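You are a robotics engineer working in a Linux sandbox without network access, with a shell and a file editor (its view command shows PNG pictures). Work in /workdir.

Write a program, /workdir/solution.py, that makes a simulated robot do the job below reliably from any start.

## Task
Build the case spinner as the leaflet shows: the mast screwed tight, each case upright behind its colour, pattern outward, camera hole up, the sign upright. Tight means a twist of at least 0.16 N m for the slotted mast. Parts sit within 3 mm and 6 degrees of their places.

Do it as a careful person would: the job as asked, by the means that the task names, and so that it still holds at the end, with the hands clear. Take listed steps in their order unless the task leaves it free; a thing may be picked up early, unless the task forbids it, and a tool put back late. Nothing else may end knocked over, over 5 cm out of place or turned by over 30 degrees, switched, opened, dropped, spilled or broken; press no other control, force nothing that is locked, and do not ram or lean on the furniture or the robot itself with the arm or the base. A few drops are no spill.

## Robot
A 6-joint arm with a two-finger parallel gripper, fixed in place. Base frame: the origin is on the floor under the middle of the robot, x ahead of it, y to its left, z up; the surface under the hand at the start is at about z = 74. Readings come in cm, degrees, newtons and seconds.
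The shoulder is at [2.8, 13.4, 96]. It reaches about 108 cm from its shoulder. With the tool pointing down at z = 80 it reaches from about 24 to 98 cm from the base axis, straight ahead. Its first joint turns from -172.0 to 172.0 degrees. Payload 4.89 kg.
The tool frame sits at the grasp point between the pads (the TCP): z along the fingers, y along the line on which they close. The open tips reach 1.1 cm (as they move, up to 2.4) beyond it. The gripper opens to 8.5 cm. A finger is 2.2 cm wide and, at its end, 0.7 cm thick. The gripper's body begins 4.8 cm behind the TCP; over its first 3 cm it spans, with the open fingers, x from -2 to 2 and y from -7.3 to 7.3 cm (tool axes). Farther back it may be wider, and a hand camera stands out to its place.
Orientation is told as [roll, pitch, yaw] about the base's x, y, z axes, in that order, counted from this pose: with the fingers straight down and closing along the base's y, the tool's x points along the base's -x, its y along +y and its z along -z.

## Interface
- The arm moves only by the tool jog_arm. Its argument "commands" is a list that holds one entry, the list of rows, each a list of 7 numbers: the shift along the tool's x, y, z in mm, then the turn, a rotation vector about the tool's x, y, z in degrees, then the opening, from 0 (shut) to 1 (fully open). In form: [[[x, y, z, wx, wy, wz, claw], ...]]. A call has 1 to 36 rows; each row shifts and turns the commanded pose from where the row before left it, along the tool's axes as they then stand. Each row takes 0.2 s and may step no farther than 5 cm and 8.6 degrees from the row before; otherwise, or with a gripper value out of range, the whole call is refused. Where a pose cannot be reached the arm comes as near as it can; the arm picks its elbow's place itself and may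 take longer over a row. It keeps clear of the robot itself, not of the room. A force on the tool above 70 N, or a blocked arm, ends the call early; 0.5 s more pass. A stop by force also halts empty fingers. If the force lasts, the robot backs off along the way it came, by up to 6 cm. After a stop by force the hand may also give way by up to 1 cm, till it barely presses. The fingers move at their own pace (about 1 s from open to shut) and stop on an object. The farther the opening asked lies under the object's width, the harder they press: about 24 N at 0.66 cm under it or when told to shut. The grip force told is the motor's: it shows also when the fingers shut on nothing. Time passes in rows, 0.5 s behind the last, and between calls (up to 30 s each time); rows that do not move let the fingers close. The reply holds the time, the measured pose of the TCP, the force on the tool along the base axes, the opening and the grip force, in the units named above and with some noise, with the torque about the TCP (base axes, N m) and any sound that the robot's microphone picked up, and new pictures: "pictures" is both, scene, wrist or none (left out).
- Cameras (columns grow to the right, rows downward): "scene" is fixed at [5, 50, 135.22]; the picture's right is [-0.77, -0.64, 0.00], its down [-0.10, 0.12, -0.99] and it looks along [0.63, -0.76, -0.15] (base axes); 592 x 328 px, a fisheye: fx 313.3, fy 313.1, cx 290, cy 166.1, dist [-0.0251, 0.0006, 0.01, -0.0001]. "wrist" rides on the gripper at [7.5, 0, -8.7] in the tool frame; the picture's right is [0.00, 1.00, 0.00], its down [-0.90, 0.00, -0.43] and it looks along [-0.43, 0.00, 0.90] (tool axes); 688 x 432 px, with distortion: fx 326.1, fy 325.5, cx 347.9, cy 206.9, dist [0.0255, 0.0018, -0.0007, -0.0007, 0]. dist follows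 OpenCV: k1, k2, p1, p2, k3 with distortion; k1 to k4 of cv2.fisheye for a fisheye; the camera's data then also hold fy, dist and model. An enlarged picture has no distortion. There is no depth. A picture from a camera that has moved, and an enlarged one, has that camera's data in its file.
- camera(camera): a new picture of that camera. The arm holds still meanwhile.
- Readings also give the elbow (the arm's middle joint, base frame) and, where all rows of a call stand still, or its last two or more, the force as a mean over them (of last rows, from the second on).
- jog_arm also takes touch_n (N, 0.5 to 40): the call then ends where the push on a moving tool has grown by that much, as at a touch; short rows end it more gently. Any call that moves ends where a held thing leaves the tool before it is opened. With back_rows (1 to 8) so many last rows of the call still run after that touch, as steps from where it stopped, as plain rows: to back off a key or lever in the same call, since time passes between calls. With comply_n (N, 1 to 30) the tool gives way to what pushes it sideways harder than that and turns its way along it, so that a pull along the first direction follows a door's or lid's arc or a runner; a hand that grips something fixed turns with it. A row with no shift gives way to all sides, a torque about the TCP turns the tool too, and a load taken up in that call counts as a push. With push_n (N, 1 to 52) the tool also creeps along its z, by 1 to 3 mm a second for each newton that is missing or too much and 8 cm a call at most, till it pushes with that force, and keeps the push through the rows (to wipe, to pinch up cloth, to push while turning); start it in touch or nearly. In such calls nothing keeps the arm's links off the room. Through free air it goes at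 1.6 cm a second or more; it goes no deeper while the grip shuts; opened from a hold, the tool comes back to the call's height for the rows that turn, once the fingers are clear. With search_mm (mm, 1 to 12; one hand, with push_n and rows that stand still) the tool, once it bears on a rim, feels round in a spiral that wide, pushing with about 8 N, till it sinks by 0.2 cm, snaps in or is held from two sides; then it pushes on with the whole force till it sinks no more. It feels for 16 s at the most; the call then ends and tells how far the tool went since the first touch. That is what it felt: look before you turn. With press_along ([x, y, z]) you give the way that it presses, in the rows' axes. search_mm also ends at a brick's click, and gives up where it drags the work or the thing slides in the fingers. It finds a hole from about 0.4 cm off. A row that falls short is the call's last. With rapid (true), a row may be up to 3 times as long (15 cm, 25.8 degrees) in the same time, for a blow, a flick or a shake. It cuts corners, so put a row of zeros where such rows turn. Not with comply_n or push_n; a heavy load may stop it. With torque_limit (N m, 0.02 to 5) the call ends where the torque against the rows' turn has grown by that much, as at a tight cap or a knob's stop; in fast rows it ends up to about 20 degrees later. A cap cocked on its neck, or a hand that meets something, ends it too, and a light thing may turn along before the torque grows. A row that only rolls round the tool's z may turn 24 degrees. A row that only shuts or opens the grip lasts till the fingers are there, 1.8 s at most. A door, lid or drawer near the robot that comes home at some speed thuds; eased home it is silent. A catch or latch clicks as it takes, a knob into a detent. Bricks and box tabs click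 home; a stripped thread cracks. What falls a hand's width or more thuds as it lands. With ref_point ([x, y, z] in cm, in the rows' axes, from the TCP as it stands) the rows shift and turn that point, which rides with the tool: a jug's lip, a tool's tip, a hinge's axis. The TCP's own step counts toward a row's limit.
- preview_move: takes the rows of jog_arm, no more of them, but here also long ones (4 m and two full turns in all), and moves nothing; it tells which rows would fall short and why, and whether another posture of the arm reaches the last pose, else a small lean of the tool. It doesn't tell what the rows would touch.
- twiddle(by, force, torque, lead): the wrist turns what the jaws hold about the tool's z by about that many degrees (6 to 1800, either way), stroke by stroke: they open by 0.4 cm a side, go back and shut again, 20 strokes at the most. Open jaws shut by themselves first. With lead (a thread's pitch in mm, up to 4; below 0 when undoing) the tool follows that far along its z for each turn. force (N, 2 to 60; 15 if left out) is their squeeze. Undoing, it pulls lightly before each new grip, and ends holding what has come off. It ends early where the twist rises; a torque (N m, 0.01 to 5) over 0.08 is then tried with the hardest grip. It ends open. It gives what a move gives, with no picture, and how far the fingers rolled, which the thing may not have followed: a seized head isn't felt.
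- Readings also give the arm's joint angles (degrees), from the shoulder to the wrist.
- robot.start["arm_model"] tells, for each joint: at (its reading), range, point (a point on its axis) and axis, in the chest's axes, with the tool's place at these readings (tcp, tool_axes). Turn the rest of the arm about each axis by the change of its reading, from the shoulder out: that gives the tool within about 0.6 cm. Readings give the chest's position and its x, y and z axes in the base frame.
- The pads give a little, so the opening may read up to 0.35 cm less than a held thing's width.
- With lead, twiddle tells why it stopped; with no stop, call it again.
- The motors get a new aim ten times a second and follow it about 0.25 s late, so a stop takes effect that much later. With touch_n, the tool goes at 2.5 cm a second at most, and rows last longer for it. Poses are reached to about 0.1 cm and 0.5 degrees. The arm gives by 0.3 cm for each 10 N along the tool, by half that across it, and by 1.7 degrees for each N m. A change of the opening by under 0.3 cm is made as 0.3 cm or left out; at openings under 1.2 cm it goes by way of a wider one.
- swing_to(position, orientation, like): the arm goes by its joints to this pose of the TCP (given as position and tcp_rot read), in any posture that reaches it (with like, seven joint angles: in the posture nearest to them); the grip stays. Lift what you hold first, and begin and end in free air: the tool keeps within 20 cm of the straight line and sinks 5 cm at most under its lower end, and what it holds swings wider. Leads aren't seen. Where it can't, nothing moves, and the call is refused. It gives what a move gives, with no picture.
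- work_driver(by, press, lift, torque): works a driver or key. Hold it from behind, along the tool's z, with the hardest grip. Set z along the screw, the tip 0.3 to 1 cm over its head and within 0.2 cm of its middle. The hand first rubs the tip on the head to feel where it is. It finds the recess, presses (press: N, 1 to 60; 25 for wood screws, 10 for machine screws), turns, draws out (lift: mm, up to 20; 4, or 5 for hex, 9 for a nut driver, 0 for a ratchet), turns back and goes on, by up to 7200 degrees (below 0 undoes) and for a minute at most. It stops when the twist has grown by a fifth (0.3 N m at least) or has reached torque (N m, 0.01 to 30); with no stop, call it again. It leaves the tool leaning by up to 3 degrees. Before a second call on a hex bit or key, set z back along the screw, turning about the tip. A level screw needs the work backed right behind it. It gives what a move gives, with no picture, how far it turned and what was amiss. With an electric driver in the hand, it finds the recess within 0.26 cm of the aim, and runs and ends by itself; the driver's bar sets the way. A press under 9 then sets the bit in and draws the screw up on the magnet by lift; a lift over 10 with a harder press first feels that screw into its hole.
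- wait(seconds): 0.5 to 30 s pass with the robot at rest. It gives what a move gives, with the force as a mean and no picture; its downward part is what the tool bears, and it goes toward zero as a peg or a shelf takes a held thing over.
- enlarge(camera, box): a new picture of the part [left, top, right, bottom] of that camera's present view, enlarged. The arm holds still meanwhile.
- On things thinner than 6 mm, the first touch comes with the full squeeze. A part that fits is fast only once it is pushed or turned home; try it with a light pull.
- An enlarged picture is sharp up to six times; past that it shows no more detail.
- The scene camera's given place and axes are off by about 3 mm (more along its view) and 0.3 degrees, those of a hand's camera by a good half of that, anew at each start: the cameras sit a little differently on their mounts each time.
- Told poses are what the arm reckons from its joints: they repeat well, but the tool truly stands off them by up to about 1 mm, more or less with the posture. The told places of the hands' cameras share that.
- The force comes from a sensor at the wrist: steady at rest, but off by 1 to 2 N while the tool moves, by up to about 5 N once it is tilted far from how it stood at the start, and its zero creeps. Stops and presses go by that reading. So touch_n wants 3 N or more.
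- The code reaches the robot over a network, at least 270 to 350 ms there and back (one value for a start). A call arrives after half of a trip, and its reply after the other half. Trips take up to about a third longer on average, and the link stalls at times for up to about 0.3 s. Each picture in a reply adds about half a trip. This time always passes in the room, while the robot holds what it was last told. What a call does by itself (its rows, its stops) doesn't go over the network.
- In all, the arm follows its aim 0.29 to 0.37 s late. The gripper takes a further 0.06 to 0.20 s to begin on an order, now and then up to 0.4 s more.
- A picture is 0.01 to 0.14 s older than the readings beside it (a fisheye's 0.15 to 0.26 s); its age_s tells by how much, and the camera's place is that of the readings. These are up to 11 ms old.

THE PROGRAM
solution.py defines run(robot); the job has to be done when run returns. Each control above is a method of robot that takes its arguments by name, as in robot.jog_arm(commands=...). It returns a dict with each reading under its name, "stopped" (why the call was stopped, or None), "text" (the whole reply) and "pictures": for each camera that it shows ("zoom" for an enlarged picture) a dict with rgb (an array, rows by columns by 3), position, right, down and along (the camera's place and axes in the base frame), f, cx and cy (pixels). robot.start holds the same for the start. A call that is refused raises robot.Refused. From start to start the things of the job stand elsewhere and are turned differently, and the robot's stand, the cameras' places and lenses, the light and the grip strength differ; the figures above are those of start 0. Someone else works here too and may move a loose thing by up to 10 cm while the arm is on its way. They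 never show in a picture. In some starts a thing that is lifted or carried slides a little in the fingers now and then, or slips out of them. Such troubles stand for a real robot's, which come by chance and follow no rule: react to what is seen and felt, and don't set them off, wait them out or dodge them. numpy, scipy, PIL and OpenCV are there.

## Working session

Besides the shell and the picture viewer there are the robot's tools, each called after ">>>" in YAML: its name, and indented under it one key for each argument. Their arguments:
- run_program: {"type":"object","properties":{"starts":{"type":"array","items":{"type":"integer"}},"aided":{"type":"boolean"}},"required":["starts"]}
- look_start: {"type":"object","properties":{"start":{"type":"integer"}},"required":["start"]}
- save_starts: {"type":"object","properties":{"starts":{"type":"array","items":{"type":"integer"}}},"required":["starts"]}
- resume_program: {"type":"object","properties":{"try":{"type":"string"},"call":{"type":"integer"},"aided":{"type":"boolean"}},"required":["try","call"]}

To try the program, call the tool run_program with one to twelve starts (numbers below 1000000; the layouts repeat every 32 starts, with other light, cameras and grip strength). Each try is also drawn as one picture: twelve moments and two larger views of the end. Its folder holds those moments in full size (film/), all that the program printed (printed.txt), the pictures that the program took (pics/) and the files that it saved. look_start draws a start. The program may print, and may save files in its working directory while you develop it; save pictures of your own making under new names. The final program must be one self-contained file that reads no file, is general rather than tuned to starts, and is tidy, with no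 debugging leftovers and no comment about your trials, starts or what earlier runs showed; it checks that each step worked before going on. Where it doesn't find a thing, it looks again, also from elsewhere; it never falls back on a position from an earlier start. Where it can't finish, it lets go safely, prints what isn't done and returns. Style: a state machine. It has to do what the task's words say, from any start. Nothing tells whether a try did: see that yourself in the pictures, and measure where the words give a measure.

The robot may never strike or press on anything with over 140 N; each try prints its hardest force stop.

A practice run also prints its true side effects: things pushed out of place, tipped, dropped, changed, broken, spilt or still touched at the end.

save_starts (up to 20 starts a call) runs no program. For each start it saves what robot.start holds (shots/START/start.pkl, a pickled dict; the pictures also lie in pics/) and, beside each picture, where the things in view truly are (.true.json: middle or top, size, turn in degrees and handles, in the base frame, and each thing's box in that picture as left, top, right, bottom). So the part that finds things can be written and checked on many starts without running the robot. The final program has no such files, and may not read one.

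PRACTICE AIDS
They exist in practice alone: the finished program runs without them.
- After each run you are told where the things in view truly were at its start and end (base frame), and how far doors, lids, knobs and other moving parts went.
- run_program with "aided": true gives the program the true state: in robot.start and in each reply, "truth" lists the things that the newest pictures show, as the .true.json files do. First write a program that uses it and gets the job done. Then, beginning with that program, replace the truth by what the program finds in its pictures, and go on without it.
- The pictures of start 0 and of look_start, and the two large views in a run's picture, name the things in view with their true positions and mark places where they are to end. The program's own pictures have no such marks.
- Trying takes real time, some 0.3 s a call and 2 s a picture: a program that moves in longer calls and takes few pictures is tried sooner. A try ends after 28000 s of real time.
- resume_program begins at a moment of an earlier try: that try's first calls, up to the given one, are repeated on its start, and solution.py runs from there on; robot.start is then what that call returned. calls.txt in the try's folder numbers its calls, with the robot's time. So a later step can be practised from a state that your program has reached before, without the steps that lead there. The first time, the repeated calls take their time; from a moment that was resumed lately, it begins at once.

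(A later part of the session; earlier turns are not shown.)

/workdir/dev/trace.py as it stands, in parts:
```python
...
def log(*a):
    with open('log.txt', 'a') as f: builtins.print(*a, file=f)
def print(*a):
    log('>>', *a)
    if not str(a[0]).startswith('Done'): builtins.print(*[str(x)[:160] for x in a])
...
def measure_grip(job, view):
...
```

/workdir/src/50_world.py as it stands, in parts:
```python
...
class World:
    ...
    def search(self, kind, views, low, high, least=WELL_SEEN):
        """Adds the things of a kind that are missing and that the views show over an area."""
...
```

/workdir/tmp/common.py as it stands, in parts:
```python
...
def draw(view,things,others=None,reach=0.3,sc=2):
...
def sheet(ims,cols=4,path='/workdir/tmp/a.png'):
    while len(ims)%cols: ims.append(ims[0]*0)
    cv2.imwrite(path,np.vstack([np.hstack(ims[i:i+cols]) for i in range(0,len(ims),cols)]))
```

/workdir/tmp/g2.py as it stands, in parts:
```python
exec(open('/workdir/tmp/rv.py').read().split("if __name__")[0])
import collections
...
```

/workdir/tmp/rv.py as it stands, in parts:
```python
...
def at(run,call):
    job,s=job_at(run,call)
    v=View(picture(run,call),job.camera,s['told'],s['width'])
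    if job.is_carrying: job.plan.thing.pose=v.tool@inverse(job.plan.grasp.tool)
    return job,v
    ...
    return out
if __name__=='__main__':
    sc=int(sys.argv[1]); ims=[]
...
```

>>> run_program:
  starts: [64,65,68,71,72,74,76,83,86,95]
  aided: true

```text
start 64: the program ran to its end; ended at 915 s after 330 calls; force stops 0; side effects: none; picture: runs/014_start64/film.png
truly, at the start (base frame, cm): wide bearing ring middle [71.6, 30.5, 75.2], turned 84.0 degrees; small collar middle [62.0, 29.4, 75.2], turned 137.0 degrees; case holder middle [55.3, 1.2, 77.8], turned -18.0 degrees; orange flower case middle [80.8, 36.5, 82.3], turned -90.0 degrees; case holder middle [52.7, -20.6, 77.0], turned 88.0 degrees; green star case middle [80.8, -15.5, 82.3], turned -90.0 degrees; case holder middle [66.0, -3.9, 77.8], turned -54.0 degrees; blue dragon case middle [80.8, 48.5, 82.3], turned -90.0 degrees; case holder middle [67.0, -16.0, 77.8], turned -115.0 degrees; pink dotted case middle [80.8, -3.5, 82.3], turned -90.0 degrees; spinner disc middle [57.6, 46.2, 76.1], turned -76.0 degrees; shop sign middle [73.0, -11.5, 77.8], turned -90.0 degrees; slotted mast middle [73.0, 2.5, 82.7], turned -90.0 degrees
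truly, at the end (base frame, cm): small collar middle [69.5, 16.5, 79.9], turned 134.0 degrees; case holder middle [69.3, 10.7, 80.3], turned -2.0 degrees; orange flower case middle [63.4, 16.6, 85.8], turned -92.0 degrees; case holder middle [63.7, 16.7, 80.3], turned -92.0 degrees; green star case middle [69.3, 10.3, 85.8], turned -2.0 degrees; case holder middle [75.3, 16.2, 80.3], turned 88.0 degrees; blue dragon case middle [75.6, 16.1, 85.8], turned 88.0 degrees; case holder middle [69.7, 22.2, 80.3], turned 178.0 degrees; pink dotted case middle [69.7, 22.5, 85.8], turned 178.0 degrees; spinner disc middle [69.5, 16.5, 78.2], turned -92.0 degrees; shop sign middle [69.5, 16.5, 97.7], turned -82.0 degrees; slotted mast middle [69.5, 16.5, 88.4], turned -83.0 degrees; spinner work mat middle [69.5, 16.5, 75.6], turned -90.0 degrees
The case spinner is built.

start 65: the program ran to its end; ended at 1347 s after 513 calls; force stops 0; side effects: none; picture: runs/014_start65/film.png
truly, at the start (base frame, cm): wide bearing ring middle [56.8, 13.5, 75.2], turned -30.0 degrees; small collar middle [61.3, 23.7, 75.2], turned 9.0 degrees; case holder middle [54.4, -13.2, 77.8], turned -164.0 degrees; orange flower case middle [80.8, 31.5, 82.3], turned -90.0 degrees; case holder middle [63.5, -7.0, 77.8], turned 117.0 degrees; green star case middle [80.8, -20.5, 82.3], turned -90.0 degrees; case holder middle [49.3, -3.6, 74.9], turned -105.0 degrees; blue dragon case middle [80.8, 43.5, 82.3], turned -90.0 degrees; case holder middle [65.0, -20.5, 77.8], turned -90.0 degrees; pink dotted case middle [80.8, -8.5, 82.3], turned -90.0 degrees; spinner disc middle [65.0, 39.5, 76.1], turned -70.0 degrees; shop sign middle [73.0, -16.5, 77.8], turned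 -90.0 degrees; slotted mast middle [73.0, -2.5, 82.7], turned -90.0 degrees; spinner foot middle [69.5, 11.5, 78.4], turned -90.0 degrees; spinner work mat middle [69.5, 11.5, 75.6], turned -90.0 degrees
truly, at the end (base frame, cm): case holder middle [75.3, 11.6, 80.3], turned 90.0 degrees; orange flower case middle [63.4, 11.5, 85.8], turned -89.0 degrees; case holder middle [69.5, 17.3, 80.3], turned -180.0 degrees; green star case middle [69.5, 5.4, 85.8], turned 1.0 degrees; case holder middle [63.8, 11.4, 80.3], turned -89.0 degrees; blue dragon case middle [75.6, 11.5, 85.8], turned 90.0 degrees; case holder middle [69.5, 5.7, 80.3], turned 1.0 degrees; pink dotted case middle [69.5, 17.6, 85.8], turned -180.0 degrees; spinner disc middle [69.5, 11.5, 78.2], turned -90.0 degrees; shop sign middle [69.6, 11.1, 97.7], turned -81.0 degrees; slotted mast middle [69.5, 11.5, 88.4], turned -82.0 degrees; small blue argyle case middle [97.3, -27.5, 143.4], turned -88.0 degrees; small purple argyle case middle [97.3, -18.9, 143.4], turned -91.0 degrees; small grey argyle case middle [97.3, -10.3, 143.4], turned -87.0 degrees
Trouble in state LOWER: the orange case cannot be put in as it is held
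Trouble in state CHECK: the sign in the slot is not as it should be
Trouble in state SEARCH: the sign cannot be found
Trouble in state SEARCH: the sign cannot be found
Trouble in state SEARCH: the sign cannot be found
Trouble in state SEARCH: the sign cannot be found
Trouble in state SEARCH: the sign cannot be found
Trouble in state SEARCH: the sign cannot be found
Not done: the sign in the slot

start 68: the program ran to its end; ended at 1002 s after 372 calls; force stops 0; side effects: none; picture: runs/014_start68/film.png
truly, at the start (base frame, cm): wide bearing ring middle [50.1, 12.1, 75.2], turned 50.0 degrees; small collar middle [65.0, 28.1, 75.2], turned 17.0 degrees; case holder middle [53.5, 4.6, 77.8], turned -23.0 degrees; orange flower case middle [75.8, 36.5, 82.3], turned -90.0 degrees; case holder middle [51.6, -17.6, 77.8], turned -136.0 degrees; green star case middle [75.8, -15.5, 82.3], turned -90.0 degrees; case holder middle [60.4, -4.9, 77.8], turned 151.0 degrees; blue dragon case middle [75.8, 48.5, 82.3], turned -90.0 degrees; case holder middle [62.5, -18.2, 77.8], turned -136.0 degrees; pink dotted case middle [75.8, -3.5, 82.3], turned -90.0 degrees; spinner disc middle [57.8, 45.9, 76.1], turned -70.0 degrees; shop sign middle [68.0, -11.5, 77.8], turned -90.0 degrees; slotted mast middle [68.0, 2.5, 82.7], turned -90.0 degrees
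truly, at the end (base frame, cm): small collar middle [64.5, 16.5, 79.9], turned -74.0 degrees; case holder middle [64.4, 10.8, 80.3], turned -1.0 degrees; orange flower case middle [47.5, 17.1, 75.2], turned -93.0 degrees; case holder middle [70.3, 16.3, 80.3], turned 88.0 degrees; green star case middle [64.4, 10.4, 85.8], turned -1.0 degrees; case holder middle [64.7, 22.3, 80.3], turned 178.0 degrees; blue dragon case middle [70.6, 16.3, 85.7], turned 88.0 degrees; case holder middle [60.5, 16.6, 80.3], turned -92.0 degrees; pink dotted case middle [64.8, 22.6, 85.8], turned 178.0 degrees; spinner disc middle [64.5, 16.5, 78.2], turned -92.0 degrees; shop sign middle [68.0, -11.5, 77.8], turned -90.0 degrees; slotted mast middle [64.5, 16.5, 88.4], turned -81.0 degrees; spinner work mat middle [64.5, 16.5, 75.6], turned -90.0 degrees; leaflet middle [94.0, 16.5, 87.3], turned -90.0 degrees
Trouble in state TAKE: the ring slipped out of the fingers
Trouble in state CHECK: the orange case in its holder is not as it should be
Trouble in state CHECK: the orange case in its holder is not as it should be
Trouble in state CHOOSE: there is no way to put the orange case in its holder
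Trouble in state CHOOSE: there is no way to put the orange case in its holder
Trouble in state CHOOSE: there is no way to put the orange case in its holder
Trouble in state CHOOSE: there is no way to put the orange case in its holder
Trouble in state CHOOSE: there is no way to put the orange case in its holder
Not done: the orange case in its holder, the sign in the slot

start 71: the program ran to its end; ended at 1058 s after 383 calls; force stops 0; side effects: none; picture: runs/014_start71/film.png
truly, at the start (base frame, cm): wide bearing ring middle [55.5, 7.1, 75.2], turned 83.0 degrees; small collar middle [62.7, 18.4, 75.2], turned -39.0 degrees; case holder middle [58.3, -16.2, 77.8], turned -90.0 degrees; orange flower case middle [80.8, 26.5, 82.3], turned -90.0 degrees; case holder middle [60.4, -31.1, 77.8], turned 75.0 degrees; green star case middle [80.8, -25.5, 82.3], turned -90.0 degrees; case holder middle [65.0, -12.5, 77.8], turned -90.0 degrees; blue dragon case middle [80.8, 38.5, 82.3], turned -90.0 degrees; case holder middle [66.3, -22.7, 77.8], turned 8.0 degrees; pink dotted case middle [80.8, -13.5, 82.3], turned -90.0 degrees; spinner disc middle [65.0, 34.5, 76.1], turned -70.0 degrees; shop sign middle [73.0, -21.5, 77.8], turned -90.0 degrees; slotted mast middle [73.0, -7.5, 82.7], turned -90.0 degrees; spinner foot middle [69.5, 6.5, 78.4], turned -90.0 degrees; spinner work mat middle [69.5, 6.5, 75.6], turned -90.0 degrees
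truly, at the end (base frame, cm): small collar middle [69.5, 6.5, 79.9], turned -42.0 degrees; case holder middle [63.7, 6.6, 80.3], turned -91.0 degrees; orange flower case middle [63.4, 6.5, 85.8], turned -91.0 degrees; case holder middle [69.6, 12.2, 80.3], turned 179.0 degrees; green star case middle [69.4, 0.3, 85.8], turned -1.0 degrees; case holder middle [73.1, 6.3, 80.4], turned 91.0 degrees; blue dragon case middle [85.7, 6.1, 76.2], turned -132.0 degrees; case holder middle [69.4, 0.7, 80.3], turned -1.0 degrees; pink dotted case middle [69.6, 12.6, 85.8], turned 179.0 degrees; spinner disc middle [69.5, 6.5, 78.2], turned -91.0 degrees; shop sign middle [69.5, 6.5, 97.7], turned -82.0 degrees; slotted mast middle [69.5, 6.5, 88.4], turned -83.0 degrees; spinner work mat middle [69.5, 6.5, 75.6], turned -90.0 degrees; leaflet middle [103.0, 6.8, 87.3], turned -88.0 degrees; small pink argyle case middle [97.3, 1.9, 143.4], turned -92.0 degrees; small clear argyle case middle [97.3, -6.7, 143.4], turned -88.0 degrees
No longer in its place: the blue case in its holder
Trouble in state CHECK: the blue case in its holder is not as it should be
Trouble in state CHOOSE: there is no way to put the blue case in its holder
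Trouble in state CHOOSE: there is no way to put the blue case in its holder
Trouble in state CHOOSE: there is no way to put the blue case in its holder
Trouble in state CHOOSE: there is no way to put the blue case in its holder
Trouble in state CHOOSE: there is no way to put the blue case in its holder
Trouble in state CHOOSE: there is no way to put the blue case in its holder
Trouble in state CHOOSE: there is no way to put the blue case in its holder
Not done: the blue case in its holder

start 72: the program ran to its end; ended at 853 s after 291 calls; force stops 0; side effects: none; picture: runs/014_start72/film.png
truly, at the start (base frame, cm): wide bearing ring middle [62.6, 1.4, 75.2], turned 171.0 degrees; small collar middle [70.0, 23.7, 75.2], turned 87.0 degrees; case holder middle [61.4, -23.4, 77.8], turned -8.0 degrees; orange flower case middle [85.8, 31.5, 82.3], turned -90.0 degrees; case holder middle [59.7, -17.3, 77.8], turned -172.0 degrees; green star case middle [85.8, -20.5, 82.3], turned -90.0 degrees; case holder middle [61.6, -11.2, 77.8], turned -159.0 degrees; blue dragon case middle [85.8, 43.5, 82.3], turned -90.0 degrees; case holder middle [70.0, -20.5, 77.8], turned -90.0 degrees; pink dotted case middle [85.8, -8.5, 82.3], turned -90.0 degrees; spinner disc middle [70.0, 39.5, 76.1], turned -70.0 degrees; shop sign middle [78.0, -16.5, 77.8], turned -90.0 degrees; slotted mast middle [78.0, -2.5, 82.7], turned -90.0 degrees
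truly, at the end (base frame, cm): small collar middle [74.5, 11.5, 79.9], turned 119.0 degrees; case holder middle [74.6, 17.3, 80.3], turned 179.0 degrees; orange flower case middle [85.7, 31.5, 82.3], turned -90.0 degrees; case holder middle [80.3, 11.4, 80.3], turned 90.0 degrees; green star case middle [85.7, -20.5, 82.3], turned -90.0 degrees; case holder middle [62.9, -7.2, 77.8], turned -147.0 degrees; blue dragon case middle [85.7, 43.5, 82.3], turned -90.0 degrees; case holder middle [74.4, 5.7, 80.3], turned -1.0 degrees; pink dotted case middle [85.7, -8.5, 82.3], turned -90.0 degrees; spinner disc middle [74.5, 11.5, 78.2], turned -91.0 degrees; shop sign middle [78.0, -16.5, 77.8], turned -90.0 degrees; slotted mast middle [74.5, 11.5, 88.4], turned -89.0 degrees; spinner foot middle [74.5, 11.5, 78.4], turned -90.0 degrees; spinner work mat middle [74.5, 11.5, 75.6], turned -90.0 degrees
Trouble in state CARRY: the holder slipped out of the fingers
Trouble in state TAKE: the holder slipped out of the fingers
Trouble in state CARRY: the holder slipped out of the fingers
Trouble in state TAKE: the fingers met something on their way to the holder
Trouble in state TAKE: the fingers met something on their way to the holder
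Trouble in state TAKE: the fingers met something on their way to the holder
Trouble in state TAKE: the fingers met something on their way to the holder
Trouble in state TAKE: the fingers met something on their way to the holder
Not done: the holder behind orange, the blue case in its holder, the pink case in its holder, the orange case in its holder, the green case in its holder, the sign in the

start 74: the program ran to its end; ended at 1198 s after 442 calls; force stops 0; side effects: none; picture: runs/014_start74/film.png
truly, at the start (base frame, cm): wide bearing ring middle [60.1, 15.4, 75.2], turned -137.0 degrees; small collar middle [71.0, 20.0, 75.2], turned -90.0 degrees; case holder middle [54.6, 10.4, 77.0], turned -90.0 degrees; orange flower case middle [85.8, 26.5, 82.3], turned -90.0 degrees; case holder middle [62.1, -22.6, 77.8], turned -116.0 degrees; green star case middle [85.8, -25.5, 82.3], turned -90.0 degrees; case holder middle [55.2, -8.5, 77.0], turned -106.0 degrees; blue dragon case middle [85.8, 38.5, 82.3], turned -90.0 degrees; case holder middle [70.0, -25.5, 77.8], turned -90.0 degrees; pink dotted case middle [85.8, -13.5, 82.3], turned -90.0 degrees; spinner disc middle [65.0, 36.2, 76.1], turned 20.0 degrees; shop sign middle [78.0, -21.5, 77.8], turned -90.0 degrees; slotted mast middle [78.0, -7.5, 82.7], turned -90.0 degrees
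truly, at the end (base frame, cm): small collar middle [74.6, 6.5, 79.9], turned -63.0 degrees; case holder middle [74.7, 12.3, 80.3], turned 178.0 degrees; orange flower case middle [74.4, 0.4, 85.8], turned -1.0 degrees; case holder middle [74.4, 0.7, 80.3], turned -1.0 degrees; green star case middle [80.7, 6.5, 85.8], turned 88.0 degrees; case holder middle [80.4, 6.4, 80.3], turned 88.0 degrees; blue dragon case middle [74.8, 12.6, 85.8], turned 178.0 degrees; case holder middle [68.8, 6.7, 80.3], turned -92.0 degrees; pink dotted case middle [68.5, 6.7, 85.8], turned -92.0 degrees; spinner disc middle [74.6, 6.5, 78.2], turned -2.0 degrees; shop sign middle [74.5, 6.5, 97.7], turned -82.0 degrees; slotted mast middle [74.5, 6.5, 88.4], turned -82.0 degrees; spinner work mat middle [74.5, 6.5, 75.6], turned -90.0 degrees; leaflet middle [104.0, 6.5, 87.3], turned -90.0 degrees; black dummy phone middle [102.3, 11.1, 143.5], turned -92.0 degrees; white dummy phone middle [102.3, 19.7, 143.5], turned -87.0 degrees
Trouble in state TAKE: the disc is not between the fingers
No longer in its place: the pink case in its holder
No longer in its place: the green case in its holder
Trouble in state REACH: the pink case is not where it was
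The case spinner is built.

start 76: the program ran to its end; ended at 1126 s after 440 calls; force stops 0; side effects: none; picture: runs/014_start76/film.png
truly, at the start (base frame, cm): wide bearing ring middle [52.4, 13.2, 75.2], turned -112.0 degrees; small collar middle [61.0, 30.0, 75.2], turned -90.0 degrees; case holder middle [50.0, 24.8, 77.8], turned 91.0 degrees; orange flower case middle [75.8, 36.5, 82.3], turned -90.0 degrees; case holder middle [46.0, -8.8, 77.0], turned 88.0 degrees; green star case middle [75.8, -15.5, 82.3], turned -90.0 degrees; case holder middle [45.6, 8.6, 77.0], turned -89.0 degrees; blue dragon case middle [75.8, 48.5, 82.3], turned -90.0 degrees; case holder middle [61.1, -14.8, 77.8], turned 5.0 degrees; pink dotted case middle [75.8, -3.5, 82.3], turned -90.0 degrees; spinner disc middle [60.0, 44.5, 76.1], turned -70.0 degrees; shop sign middle [68.0, -11.5, 77.8], turned -90.0 degrees; slotted mast middle [68.0, 2.5, 82.7], turned -90.0 degrees; spinner foot middle [64.5, 16.5, 78.4], turned -90.0 degrees; spinner work mat middle [64.5, 16.5, 75.6], turned -90.0 degrees
truly, at the end (base frame, cm): case holder middle [70.2, 16.5, 80.3], turned 90.0 degrees; orange flower case middle [58.3, 16.6, 85.8], turned -90.0 degrees; case holder middle [64.5, 22.3, 80.3], turned 180.0 degrees; green star case middle [64.3, 10.4, 85.8], turned 0.0 degrees; case holder middle [58.7, 16.5, 80.3], turned -90.0 degrees; blue dragon case middle [70.5, 16.4, 85.8], turned 90.0 degrees; case holder middle [64.4, 10.7, 80.3], turned 0.0 degrees; pink dotted case middle [64.5, 22.6, 85.8], turned 180.0 degrees; spinner disc middle [64.4, 16.5, 78.2], turned -90.0 degrees; shop sign middle [64.5, 16.2, 97.7], turned -82.0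 degrees; slotted mast middle [64.4, 16.5, 88.4], turned -82.0 degrees; small blue argyle case middle [92.3, -22.5, 143.4], turned -88.0 degrees; small purple argyle case middle [92.3, -13.9, 143.4], turned -91.0 degrees; small grey argyle case middle [92.3, -5.3, 143.4], turned -87.0 degrees
Trouble in state CHECK: the sign in the slot is not as it should be
Trouble in state SEARCH: the sign cannot be found
Trouble in state SEARCH: the sign cannot be found
Trouble in state SEARCH: the sign cannot be found
Trouble in state SEARCH: the sign cannot be found
Trouble in state SEARCH: the sign cannot be found
Trouble in state SEARCH: the sign cannot be found
Trouble in state SEARCH: the sign cannot be found
Not done: the sign in the slot

start 83: the program ran to its end; ended at 930 s after 349 calls; force stops 0; side effects: none; picture: runs/014_start83/film.png
truly, at the start (base frame, cm): wide bearing ring middle [87.7, 6.8, 75.2], turned 176.0 degrees; small collar middle [71.0, 25.0, 75.2], turned -90.0 degrees; case holder middle [60.7, -14.3, 77.8], turned -27.0 degrees; orange flower case middle [85.8, 31.5, 82.3], turned -90.0 degrees; case holder middle [60.5, -23.3, 77.8], turned 1.0 degrees; green star case middle [85.8, -20.5, 82.3], turned -90.0 degrees; case holder middle [60.3, -1.9, 77.8], turned -36.0 degrees; blue dragon case middle [85.8, 43.5, 82.3], turned -90.0 degrees; case holder middle [70.0, -20.5, 77.8], turned -90.0 degrees; pink dotted case middle [85.8, -8.5, 82.3], turned -90.0 degrees; spinner disc middle [68.3, 41.7, 76.1], turned 41.0 degrees; shop sign middle [78.0, -16.5, 77.8], turned -90.0 degrees; slotted mast middle [78.0, -2.5, 82.7], turned -90.0 degrees
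truly, at the end (base frame, cm): small collar middle [74.5, 11.4, 79.9], turned -63.0 degrees; case holder middle [77.2, 6.3, 80.3], turned 28.0 degrees; orange flower case middle [77.3, 6.0, 85.8], turned 28.0 degrees; case holder middle [71.8, 16.5, 80.3], turned -152.0 degrees; green star case middle [79.8, 14.4, 85.8], turned 118.0 degrees; case holder middle [69.4, 8.7, 80.3], turned -62.0 degrees; blue dragon case middle [71.6, 16.8, 85.8], turned -152.0 degrees; case holder middle [79.5, 14.2, 80.3], turned 118.0 degrees; pink dotted case middle [69.1, 8.6, 85.8], turned -62.0 degrees; spinner disc middle [74.5, 11.5, 78.2], turned 28.0 degrees; shop sign middle [74.5, 11.4, 97.7], turned -81.0 degrees; slotted mast middle [74.5, 11.5, 88.4], turned -81.0 degrees; spinner work mat middle [74.5, 11.5, 75.6], turned -90.0 degrees; leaflet middle [104.0, 11.5, 87.3], turned -90.0 degrees; small pink argyle case middle [102.3, 6.9, 143.4], turned -92.0 degrees; small clear argyle case middle [102.3, -1.7, 143.4], turned -88.0 degrees
The case spinner is built.

start 86: the program ran to its end; ended at 517 s after 249 calls; force stops 0; side effects: none; picture: runs/014_start86/film.png
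truly, at the start (base frame, cm): wide bearing ring middle [50.1, 24.3, 75.2], turned 60.0 degrees; small collar middle [61.0, 35.0, 75.2], turned -90.0 degrees; case holder middle [50.4, 5.4, 77.8], turned 77.0 degrees; orange flower case middle [75.8, 41.5, 82.3], turned -90.0 degrees; case holder middle [45.9, -9.0, 77.0], turned -66.0 degrees; green star case middle [75.8, -10.5, 82.3], turned -90.0 degrees; case holder middle [59.1, 0.8, 77.8], turned 90.0 degrees; blue dragon case middle [75.8, 53.5, 82.3], turned -90.0 degrees; case holder middle [62.6, -11.1, 77.8], turned -86.0 degrees; pink dotted case middle [75.8, 1.5, 82.3], turned -90.0 degrees; spinner disc middle [53.5, 50.4, 76.1], turned 83.0 degrees; shop sign middle [68.0, -6.5, 77.8], turned -90.0 degrees; slotted mast middle [68.0, 7.5, 82.7], turned -90.0 degrees; spinner foot middle [64.5, 21.5, 78.4], turned -90.0 degrees; spinner work mat middle [64.5, 21.5, 75.6], turned -90.0 degrees
truly, at the end (base frame, cm): small collar middle [56.8, 53.8, 79.9], turned -100.0 degrees; case holder middle [50.4, 5.4, 77.8], turned 77.0 degrees; orange flower case middle [75.7, 41.5, 82.3], turned -90.0 degrees; case holder middle [45.9, -9.0, 77.0], turned -66.0 degrees; green star case middle [75.7, -10.5, 82.3], turned -90.0 degrees; case holder middle [59.1, 0.8, 77.8], turned 90.0 degrees; blue dragon case middle [75.7, 53.5, 82.3], turned -90.0 degrees; case holder middle [62.6, -11.1, 77.8], turned -86.0 degrees; pink dotted case middle [75.7, 1.5, 82.3], turned -90.0 degrees; spinner disc middle [56.8, 53.8, 78.2], turned 86.0 degrees; shop sign middle [68.0, -6.5, 77.8], turned -90.0 degrees; slotted mast middle [56.8, 53.8, 88.9], turned -170.0 degrees; spinner work mat middle [64.5, 21.5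, 75.6], turned -90.0 degrees
Trouble in state TIGHTEN: the mast did not get tight: the grip shut on nothing
Trouble in state LOWER: the spinner is not where it was
Trouble in state LOWER: the mast does not go into its place
Trouble in state LOWER: the mast does not go into its place
Trouble in state LOWER: the mast does not go into its place
Trouble in state LOWER: the mast does not go into its place
Trouble in state LOWER: the mast does not go into its place
Trouble in state LOWER: the mast does not go into its place
Not done: the mast on the post, the holder behind blue, the holder behind pink, the holder behind orange, the holder behind green, the blue case in its holder, the pink c

start 95: the program ran to its end; ended at 726 s after 254 calls; force stops 0; side effects: none; picture: runs/014_start95/film.png
truly, at the start (base frame, cm): wide bearing ring middle [56.7, 23.0, 75.2], turned -148.0 degrees; small collar middle [64.4, 30.1, 75.2], turned -74.0 degrees; case holder middle [51.0, 13.5, 77.0], turned -90.0 degrees; orange flower case middle [80.8, 36.5, 82.3], turned -90.0 degrees; case holder middle [54.5, -13.2, 77.8], turned -75.0 degrees; green star case middle [80.8, -15.5, 82.3], turned -90.0 degrees; case holder middle [60.6, -15.6, 77.8], turned -74.0 degrees; blue dragon case middle [80.8, 48.5, 82.3], turned -90.0 degrees; case holder middle [69.8, -14.5, 77.8], turned -81.0 degrees; pink dotted case middle [80.8, -3.5, 82.3], turned -90.0 degrees; spinner disc middle [58.3, 47.2, 76.1], turned 165.0 degrees; shop sign middle [73.0, -11.5, 77.8], turned -90.0 degrees; slotted mast middle [73.0, 2.5, 82.7], turned -90.0 degrees; spinner foot middle [69.5, 16.5, 78.4], turned -90.0 degrees; spinner work mat middle [69.5, 16.5, 75.6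], turned -90.0 degrees
truly, at the end (base frame, cm): case holder middle [72.3, 21.5, 80.3], turned 150.0 degrees; orange flower case middle [80.7, 36.5, 82.3], turned -90.0 degrees; case holder middle [66.6, 11.4, 80.3], turned -30.0 degrees; green star case middle [80.7, -15.5, 82.3], turned -90.0 degrees; case holder middle [74.5, 13.6, 80.3], turned 61.0 degrees; blue dragon case middle [80.7, 48.5, 82.3], turned -90.0 degrees; case holder middle [69.8, -14.5, 77.8], turned -81.0 degrees; pink dotted case middle [80.7, -3.5, 82.3], turned -90.0 degrees; spinner disc middle [69.5, 16.5, 78.2], turned 150.0 degrees; shop sign middle [73.0, -11.4, 77.8], turned -90.0 degrees; slotted mast middle [69.5, 16.5, 88.4], turned -83.0 degrees; spinner foot middle [69.5, 16.5, 78.4], turned -90.0 degrees; spinner work mat middle [69.5, 16.5, 75.6], turned -90.0 degrees; purple t-shirt middle [101.8, -41.8, 78.4], its own corners (two of the hem, then the upper outer ends) [[111.2, -41.0, 74.3], [100.8, -43.7, 74.2], [109.9, -28.9, 75.2], [108.7, -47.7, 74.1]], the middle of its top edge [90.8, -38.6, 74.4], 12% lying open
Trouble in state TAKE: the fingers met something on their way to the holder
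Trouble in state TAKE: the fingers met something on their way to the holder
Trouble in state TAKE: the fingers met something on their way to the holder
Trouble in state TAKE: the fingers met something on their way to the holder
Trouble in state TAKE: the fingers met something on their way to the holder
Trouble in state TAKE: the fingers met something on their way to the holder
Trouble in state TAKE: the fingers met something on their way to the holder
Trouble in state TAKE: the fingers met something on their way to the holder
Not done: the holder behind green, the blue case in its holder, the pink case in its holder, the orange case in its holder, the green case in its holder, the sign in the
```

```bash
cd /workdir && cat > tmp/st.py <<'E'
import sys,re,glob
"""st.py RUNPREFIX [all]: one line per step that was not plain"""
sq=lambda s: re.sub(r'\[ ','[',re.sub(' +',' ',s)).replace(' ]',']').replace('0.','.')
for d in sorted(glob.glob(f'/workdir/runs/{sys.argv[1]}*')):
    print('==',d.split('/')[-1]); cur=''; odd=False; last=''
    def flush():
        if cur and (odd or len(sys.argv)>2): print(cur)
    for l in open(d+'/log.txt'):
        l=l.rstrip()
        if l.startswith('  plan'):
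            flush(); odd='DETOUR' in l; nh=0
            cur=re.sub(r'the | on the post| behind| in its holder| in the slot','',l[7:l.index(' cost')])+' c'+re.search(r'cost=(\S+)',l)[1]+(' W' if 'w=0.3' in l else '')
        elif l.startswith('TAKE'): cur+=' @'+re.search(r'call=(\d+)',l)[1]
        elif l.startswith('  grip'):
            t=re.search(r'true (\[.*?\]) tilt (\S+)',l); big=t and max(abs(float(x)) for x in t[1][1:-1].split())>0.3
            if 'SLID' in l or big: odd=True; cur+=f" g{l[7:l.index(']')]}:"+sq(l.split('|')[1] if 'SLID' in l else '')+('true'+sq(t[1])+t[2] if t else '')
        elif l.startswith('  height'): cur+=' h'+l.split()[1]; nh+=1; odd|=nh>1
        elif 'SITS' in l:
            m=re.search(r'SITS (s=\S+) n=\d+ d=(\[.*?\]) r=(\[.*?\])',l); cur+=' '+sq(' '.join(m.groups())); odd|=float(m[1][2:])<.6
        elif 'GONE?' in l: cur+=' gone?'+l[6:l.index('SEATED')]+re.search(r's=\S+',l)[0]; odd=True
        elif l.startswith('  slot'): cur+=l[1:]
        elif 'Trouble' in l or 'No longer' in l:
            if l!=last: cur+=' !!'+l.split('state ')[-1][:60]
            last=l; odd=True
        elif l.startswith('    [') and 'heard' in l: cur+=' {'+l[5:l.index(']')]+re.search(r"heard([^']*)",l)[1]+'}'; odd=True
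        elif l.startswith('END') or 'Traceback' in l or 'Error' in l: flush(); cur=''; print(l)
    flush()
E
python tmp/st.py 014 | cut -c1-600
```

```text
== 014_start64
collar c3.1 @72 h0.87 h-0.05 s=.91 [. -.03 -.06] [.1 .1 -.]
sign c0.5 @304 h1.47 h0.07 s=.89 [-.03 .01 .01] [-. .1 -.1] gone?330] orange case s=0.28
END t=915 cpu=48 setbacks=0
== 014_start65
DETOUR holder c2.6 @186 h-0.05
DETOUR holder c2.0 @205 g213: SLID .88 d=[-.02 -.01 .13] r=[2. .5 2.4] true[.1 .05 -.11]0 h-0.09
orange case c0.7 @296 g304: SLID .59 d=[.02 .01 .04] r=[.7 -4.2 1.2] true[.11 -.17 .04]91 g306:true[.62 -.01 .19]90 g308:true[.63 .04 .24]90 h2.20 g312:true[.6 -.03 .27]90 h2.15 g316:true[.62 -. .26]90 h1.93 g320: SLID .65 d=[-.06 -.02 .01] r=[.1 -13.2 1.1] true[.57 -.07 .29]90 !!LOWER: the orange case cannot be put in as it is held g324:true[2.15 .09 1.23]90 h1.55 g328: SLID .78 d=[-.02 .06 .07] r=[.4 18. -.5] true[2.22 .09 1.28]91 h-0.02
sign c0.4 @388 g396: SLID .76 d=[1.16 .04 -.31] r=[-. -4.9 .2] true[-.05 -.03 -.1]0 g398: SLID .81 d=[-.38 -. .14] r=[.1 1.6 .] true[-.9 . .24]5 g400:true[-.65 -.06 .12]3 h1.48 g404:true[-.63 -.09 .09]3 h1.40 h0.28 s=.88 [-.33 .05 .11] [-.2 .1 -.8] s=.80 [-.33 .05 .03] [-. -.1 -.7] !!CHECK: the sign in the slot is not as it should be !!SEARCH: the sign cannot be found
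END t=1346 cpu=60 setbacks=8
== 014_start68
ring c3.3 @28 !!TAKE: the ring slipped out of the fingers
ring c3.1 @46 h4.43 h0.01 s=.80 [-.01 -.06 -.02] [-.9 -.1 -.]
pink case c0.6 @251 g260: SLID .70 d=[.01 -.05 .14] r=[.3 1.4 1.7] true[.29 -.23 .21]91 h0.08 s=.81 [-.06 .14 -.01] [3. .2 .2]
orange case c0.7 @277 h-0.08 s=.41 [-.04 .09 .01] [3.1 .1 -.3] s=.24 [.08 -.5 -.43] [-3.1 -.5 -.1] !!CHECK: the orange case in its holder is not as it should be
orange case c0.8 @336 h0.91 h0.01 s=.09 [-.06 .11 -.06] [.3 -.1 .9] s=.09 [.07 .03 -.51] [-.5 -.6 -1.] !!CHOOSE: there is no way to put the orange case in its holder
END t=1001 cpu=49 setbacks=8
== 014_start71
holder orange c2.4 W @164 g172: SLID .83 d=[.68 -.03 1.71] r=[-1.3 -.7 .4] true[.56 .24 1.75]1 h-0.06 s=.80 [-.03 .04 -.09] [.9 .2 .2]
blue case c0.7 @260 g269: SLID .73 d=[-.03 -.03 .01] r=[.4 1.3 .9] true[.2 -.01 .01]91 h-0.01 s=.90 [-.12 .04 .05] [2.6 -. .3]
sign c0.4 @309 h0.08 s=.89 [-.09 .01 .12] [-.1 .3 .1] gone?331] blue case s=0.19 gone?331] orange case s=0.35 gone?337] blue case s=0.24 !!>> No longer in its place: the blue case in its holder
blue case c7.9 @347 g356:true[.04 .43 -.47]92 g358:true[.04 .4 -.46]90 g360:true[-.02 .46 -.46]90 h0.41 s=.04 [.02 -.04 -.16] [1.1 .4 1.1] s=.07 [.02 .05 -.01] [. .3 -.1] !!CHECK: the blue case in its holder is not as it should be !!CHOOSE: there is no way to put the blue case in its holder
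END t=1057 cpu=53 setbacks=8
== 014_start72
ring c3.1 @28 h4.37 h-0.09 s=.79 [-.05 -.04 -.02] [-.1 -.7 -.]
collar c3.2 @73 h0.85 h-0.07 s=.87 [-.08 -.01 -.04] [.1 .6 -.]
holder green c1.2 @120 !!CARRY: the holder slipped out of the fingers
holder pink c1.1 @139 !!TAKE: the holder slipped out of the fingers
holder blue c2.4 W @202 g213:true[.33 .03 .27]4 h0.41 s=.86 [-.03 -.06 -.32] [-2.1 -. .8]
holder orange c2.4 W @227 {234: thud} !!CARRY: the holder slipped out of the fingers
holder orange c2.4 W @250 !!TAKE: the fingers met something on their way to the holder
holder orange c2.4 W @259
holder orange c2.4 W @268
holder orange c2.4 W @277
holder orange c2.4 W @286
END t=852 cpu=66 setbacks=8
== 014_start74
ring c3.1 @28 h4.36 h0.00 s=.80 [-.06 -.05 .01] [.1 -.2 -.]
disc c0.0 @51 !!TAKE: the disc is not between the fingers
sign c0.4 @318 h0.13 s=.87 [-.04 -. .08] [-.1 . -.2] gone?340] pink case s=0.17 gone?340] green case s=0.11 gone?346] pink case s=0.23 gone?346] green case s=0.21 !!>> No longer in its place: the pink case in its holder !!>> No longer in its place: the green case in its holder
green case c5.5 @362 g370:true[.15 -.34 -.16]91 g372:true[.12 -.34 -.16]91 h0.04 s=.89 [.07 .05 .07] [2.7 .1 -.6]
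DETOUR pink case c2.9 !!REACH: the pink case is not where it was
pink case c5.2 @411 h0.17 s=.87 [-.01 .11 .05] [3.1 .3 .2] gone?436] pink case s=0.21 gone?436] orange case s=0.45 gone?436] green case s=0.44 gone?442] pink case s=0.30
END t=1197 cpu=59 setbacks=2
== 014_start76
holder pink c1.2 @141 g150: SLID .87 d=[-.13 .01 .22] r=[. 1.6 -.1] true[-.18 -.05 .24]3 h-0.13 s=.81 [.03 -.02 -.05] [-. -.5 -.1]
pink case c0.6 @233 g242: SLID .79 d=[.03 -.01 .04] r=[1.1 2.1 1.6] true[.01 -.33 .23]91 h0.10 s=.80 [-.05 .04 .04] [2.2 -. .4]
orange case c0.7 @283 g291:true[.09 -.33 .02]91 h0.06 s=.71 [-.06 .14 .01] [3.1 -. -.1]
sign c0.5 @308 g316: SLID .72 d=[1.13 .02 .] r=[-. -7.6 .1] true[. .16 -.04]0 g318:true[-.86 .14 -.08]7 h0.32 s=.88 [-.33 .01 .01] [.1 -.1 -.1] s=.83 [-.33 .01 .02] [-. -.1 -.1] !!CHECK: the sign in the slot is not as it should be !!SEARCH: the sign cannot be found
END t=1126 cpu=60 setbacks=8
== 014_start83
holder pink c1.2 @141 h0.47 h0.45 h-0.43 s=.72 [-.04 .06 -.18] [.2 . .4]
pink case c0.6 @214 h0.05 s=.46 [.1 -.44 .06] [-.2 -.7 -.8] s=.79 [-.01 .09 -.04] [3. -. .2]
orange case c1.0 @268 g277: SLID .74 d=[-.11 -.01 .01] r=[.6 1.8 1.] true[.16 -.16 .11]91 h0.12 s=.83 [. .09 .03] [3. -.1 .3]
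sign c0.4 @317 h1.49 h0.08 s=.80 [-.09 . -.12] [.2 .4 -.3] gone?343] holder s=0.41 gone?343] blue case s=0.31 gone?343] pink case s=0.27 gone?343] orange case s=0.36 gone?343] green case s=0.23 gone?349] green case s=0.29
END t=929 cpu=46 setbacks=0
== 014_start86
ring c3.1 @28 h4.41 h0.06 s=.79 [-.04 -.05 -.01] [.1 -.4 -.]
collar c3.1 @73 h0.82 h-0.05 s=.86 [-.01 -.06 -.11] [.3 .5 .]
mast c0.0 @96 g104: SLID .84 d=[-.02 -.03 2.2] r=[4.3 -1.8 -.] true[-.13 -.5 2.12]5 g106:true[-.32 -.19 -.1]3 h1.42 h1.39 g111: SLID .82 d=[.08 .08 .08] r=[2. -2.3 -.1] true[-.17 -.18 -.06]3 h1.34 h1.32 h0.42 !!TIGHTEN: the mast did not get tight: the grip shut on nothin
mast c0.0 @131 !!LOWER: the spinner is not where it was g141:true[.17 .14 -2.41]0 g143:true[-.04 .15 -3.63]0 g145:true[-.04 .15 -3.64]0 h2.29 g149:true[-.26 .2 -4.72]0 h1.57 g153:true[-.27 .17 -4.68]0 h1.55 g157:true[-.22 .14 -4.66]0 h1.56 !!LOWER: the mast does not go into its place g162:true[-.25 .11 -4.63]1 h1.61 g166:true[-.24 .19 -4.64]1 h1.63 g170:true[-.29 .16 -4.68]1 h1.61 g174:true[-.28 .13 -4.66]1 h1.59 g179:true[-.28 .12 -4.64]1 h1.59 g183:true[-.24 .14 -4.6]1 h1.63 g187:true[-.23 .17 -4.61]1 h1.60 g191:true[-.23 .17 -4.62]0 h1.55 g196:true[-.25 .14 -4.59]0 h1.62 g200:true[-.25 .19 
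END t=517 cpu=30 setbacks=8
== 014_start95
holder green c2.5 W @186 !!TAKE: the fingers met something on their way to the holder
holder green c2.5 W @195
holder green c2.5 W @204
holder green c2.5 W @213
holder green c2.5 W @222
holder green c2.5 W @231
holder green c2.5 W @240
holder green c2.5 W @249
END t=725 cpu=49 setbacks=8
```

```bash
cd /workdir && OMP_NUM_THREADS=1 python - <<'E'
exec(open('/workdir/tmp/rv.py').read().split("if __name__")[0])
ims=[]
for a in '014_start65:304 014_start65:396 014_start76:316 014_start64:312 014_start71:172 014_start86:104'.split():
    run,call=a.split(':'); job,view=at(run,int(call)); thing=job.plan.thing; job.step=None
    job.measure_grip(view); O=[t for t in job.world.things]
    im=draw(view,[thing],O,reach=.1,sc=2)[:780,688-110:688+110].copy(); cv2.putText(im,a[4:],(5,20),0,0.5,(0,255,255),2); ims+= [im]
sheet(ims,6)
E
grep -h -A1 "push\|search\|felt\|two sides\|sank" runs/014_start64/log.txt | cut -c1-330 | head -8; grep "jog_arm" runs/014_start64/log.txt | sed -n '5,7p' | cut -c1-300; grep -E "jog_arm" runs/014_start95/log.txt | tail -2 | cut -c1-250;  grep -E "jog_arm" runs/014_start72/log.txt | tail -1 | cut -c1-250; grep "  plan" runs/014_start95/log.txt | tail -1;  grep "  plan" runs/014_start72/log.txt | tail -1
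```

```text
    [83] jog_arm t=205 p=[69.6, 16.55, 81.89] F=[0.3, -0.3, 1.2] w=3.0 stopped in row 3: it sank and bears again, or is held from two sides ['the tool went since the first touch: [-0.02, -0.03, -0.92]']
  height -0.05 off=[ 0.03 -0.  ]
    [75] jog_arm t=187 p=[62.03, 29.43, 77.22] F=[0.0, 0.2, 0.2] w=5.44  
    [82] jog_arm t=202 p=[69.6, 16.56, 82.81] F=[0.4, 0.5, 0.8] w=3.0 stopped in row 16: TOUCH 
    [83] jog_arm t=205 p=[69.6, 16.55, 81.89] F=[0.3, -0.3, 1.2] w=3.0 stopped in row 3: it sank and bears again, or is held from two sides ['the tool went since the first touch: [-0.02, -0.03, -0.92]']
    [243] jog_arm t=699 p=[71.21, -17.56, 82.61] F=[-0.3, 0.8, 1.8] w=1.45 stopped in row 17: TOUCH 
    [252] jog_arm t=721 p=[71.17, -17.55, 82.62] F=[-1.2, 1.1, 1.2] w=1.49 stopped in row 17: TOUCH 
    [289] jog_arm t=848 p=[60.01, -8.43, 82.73] F=[0.0, -1.2, 1.0] w=1.51 stopped in row 17: TOUCH 
  plan the holder behind green cost=2.5 from [ 69.81 -14.7   77.78] upright att=[14.81  2.34 98.96] to att=[12.98 -7.42 60.11] tcp=[2.65 0.8  6.35] w=0.3 open=1.5
  plan the holder behind orange cost=2.4 from [62.91 -7.36 77.78] upright att=[  8.2  -12.56  33.08] to att=[-15.04   0.36 -91.11] tcp=[-2.65  0.8   6.35] w=0.3 open=1.5
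```

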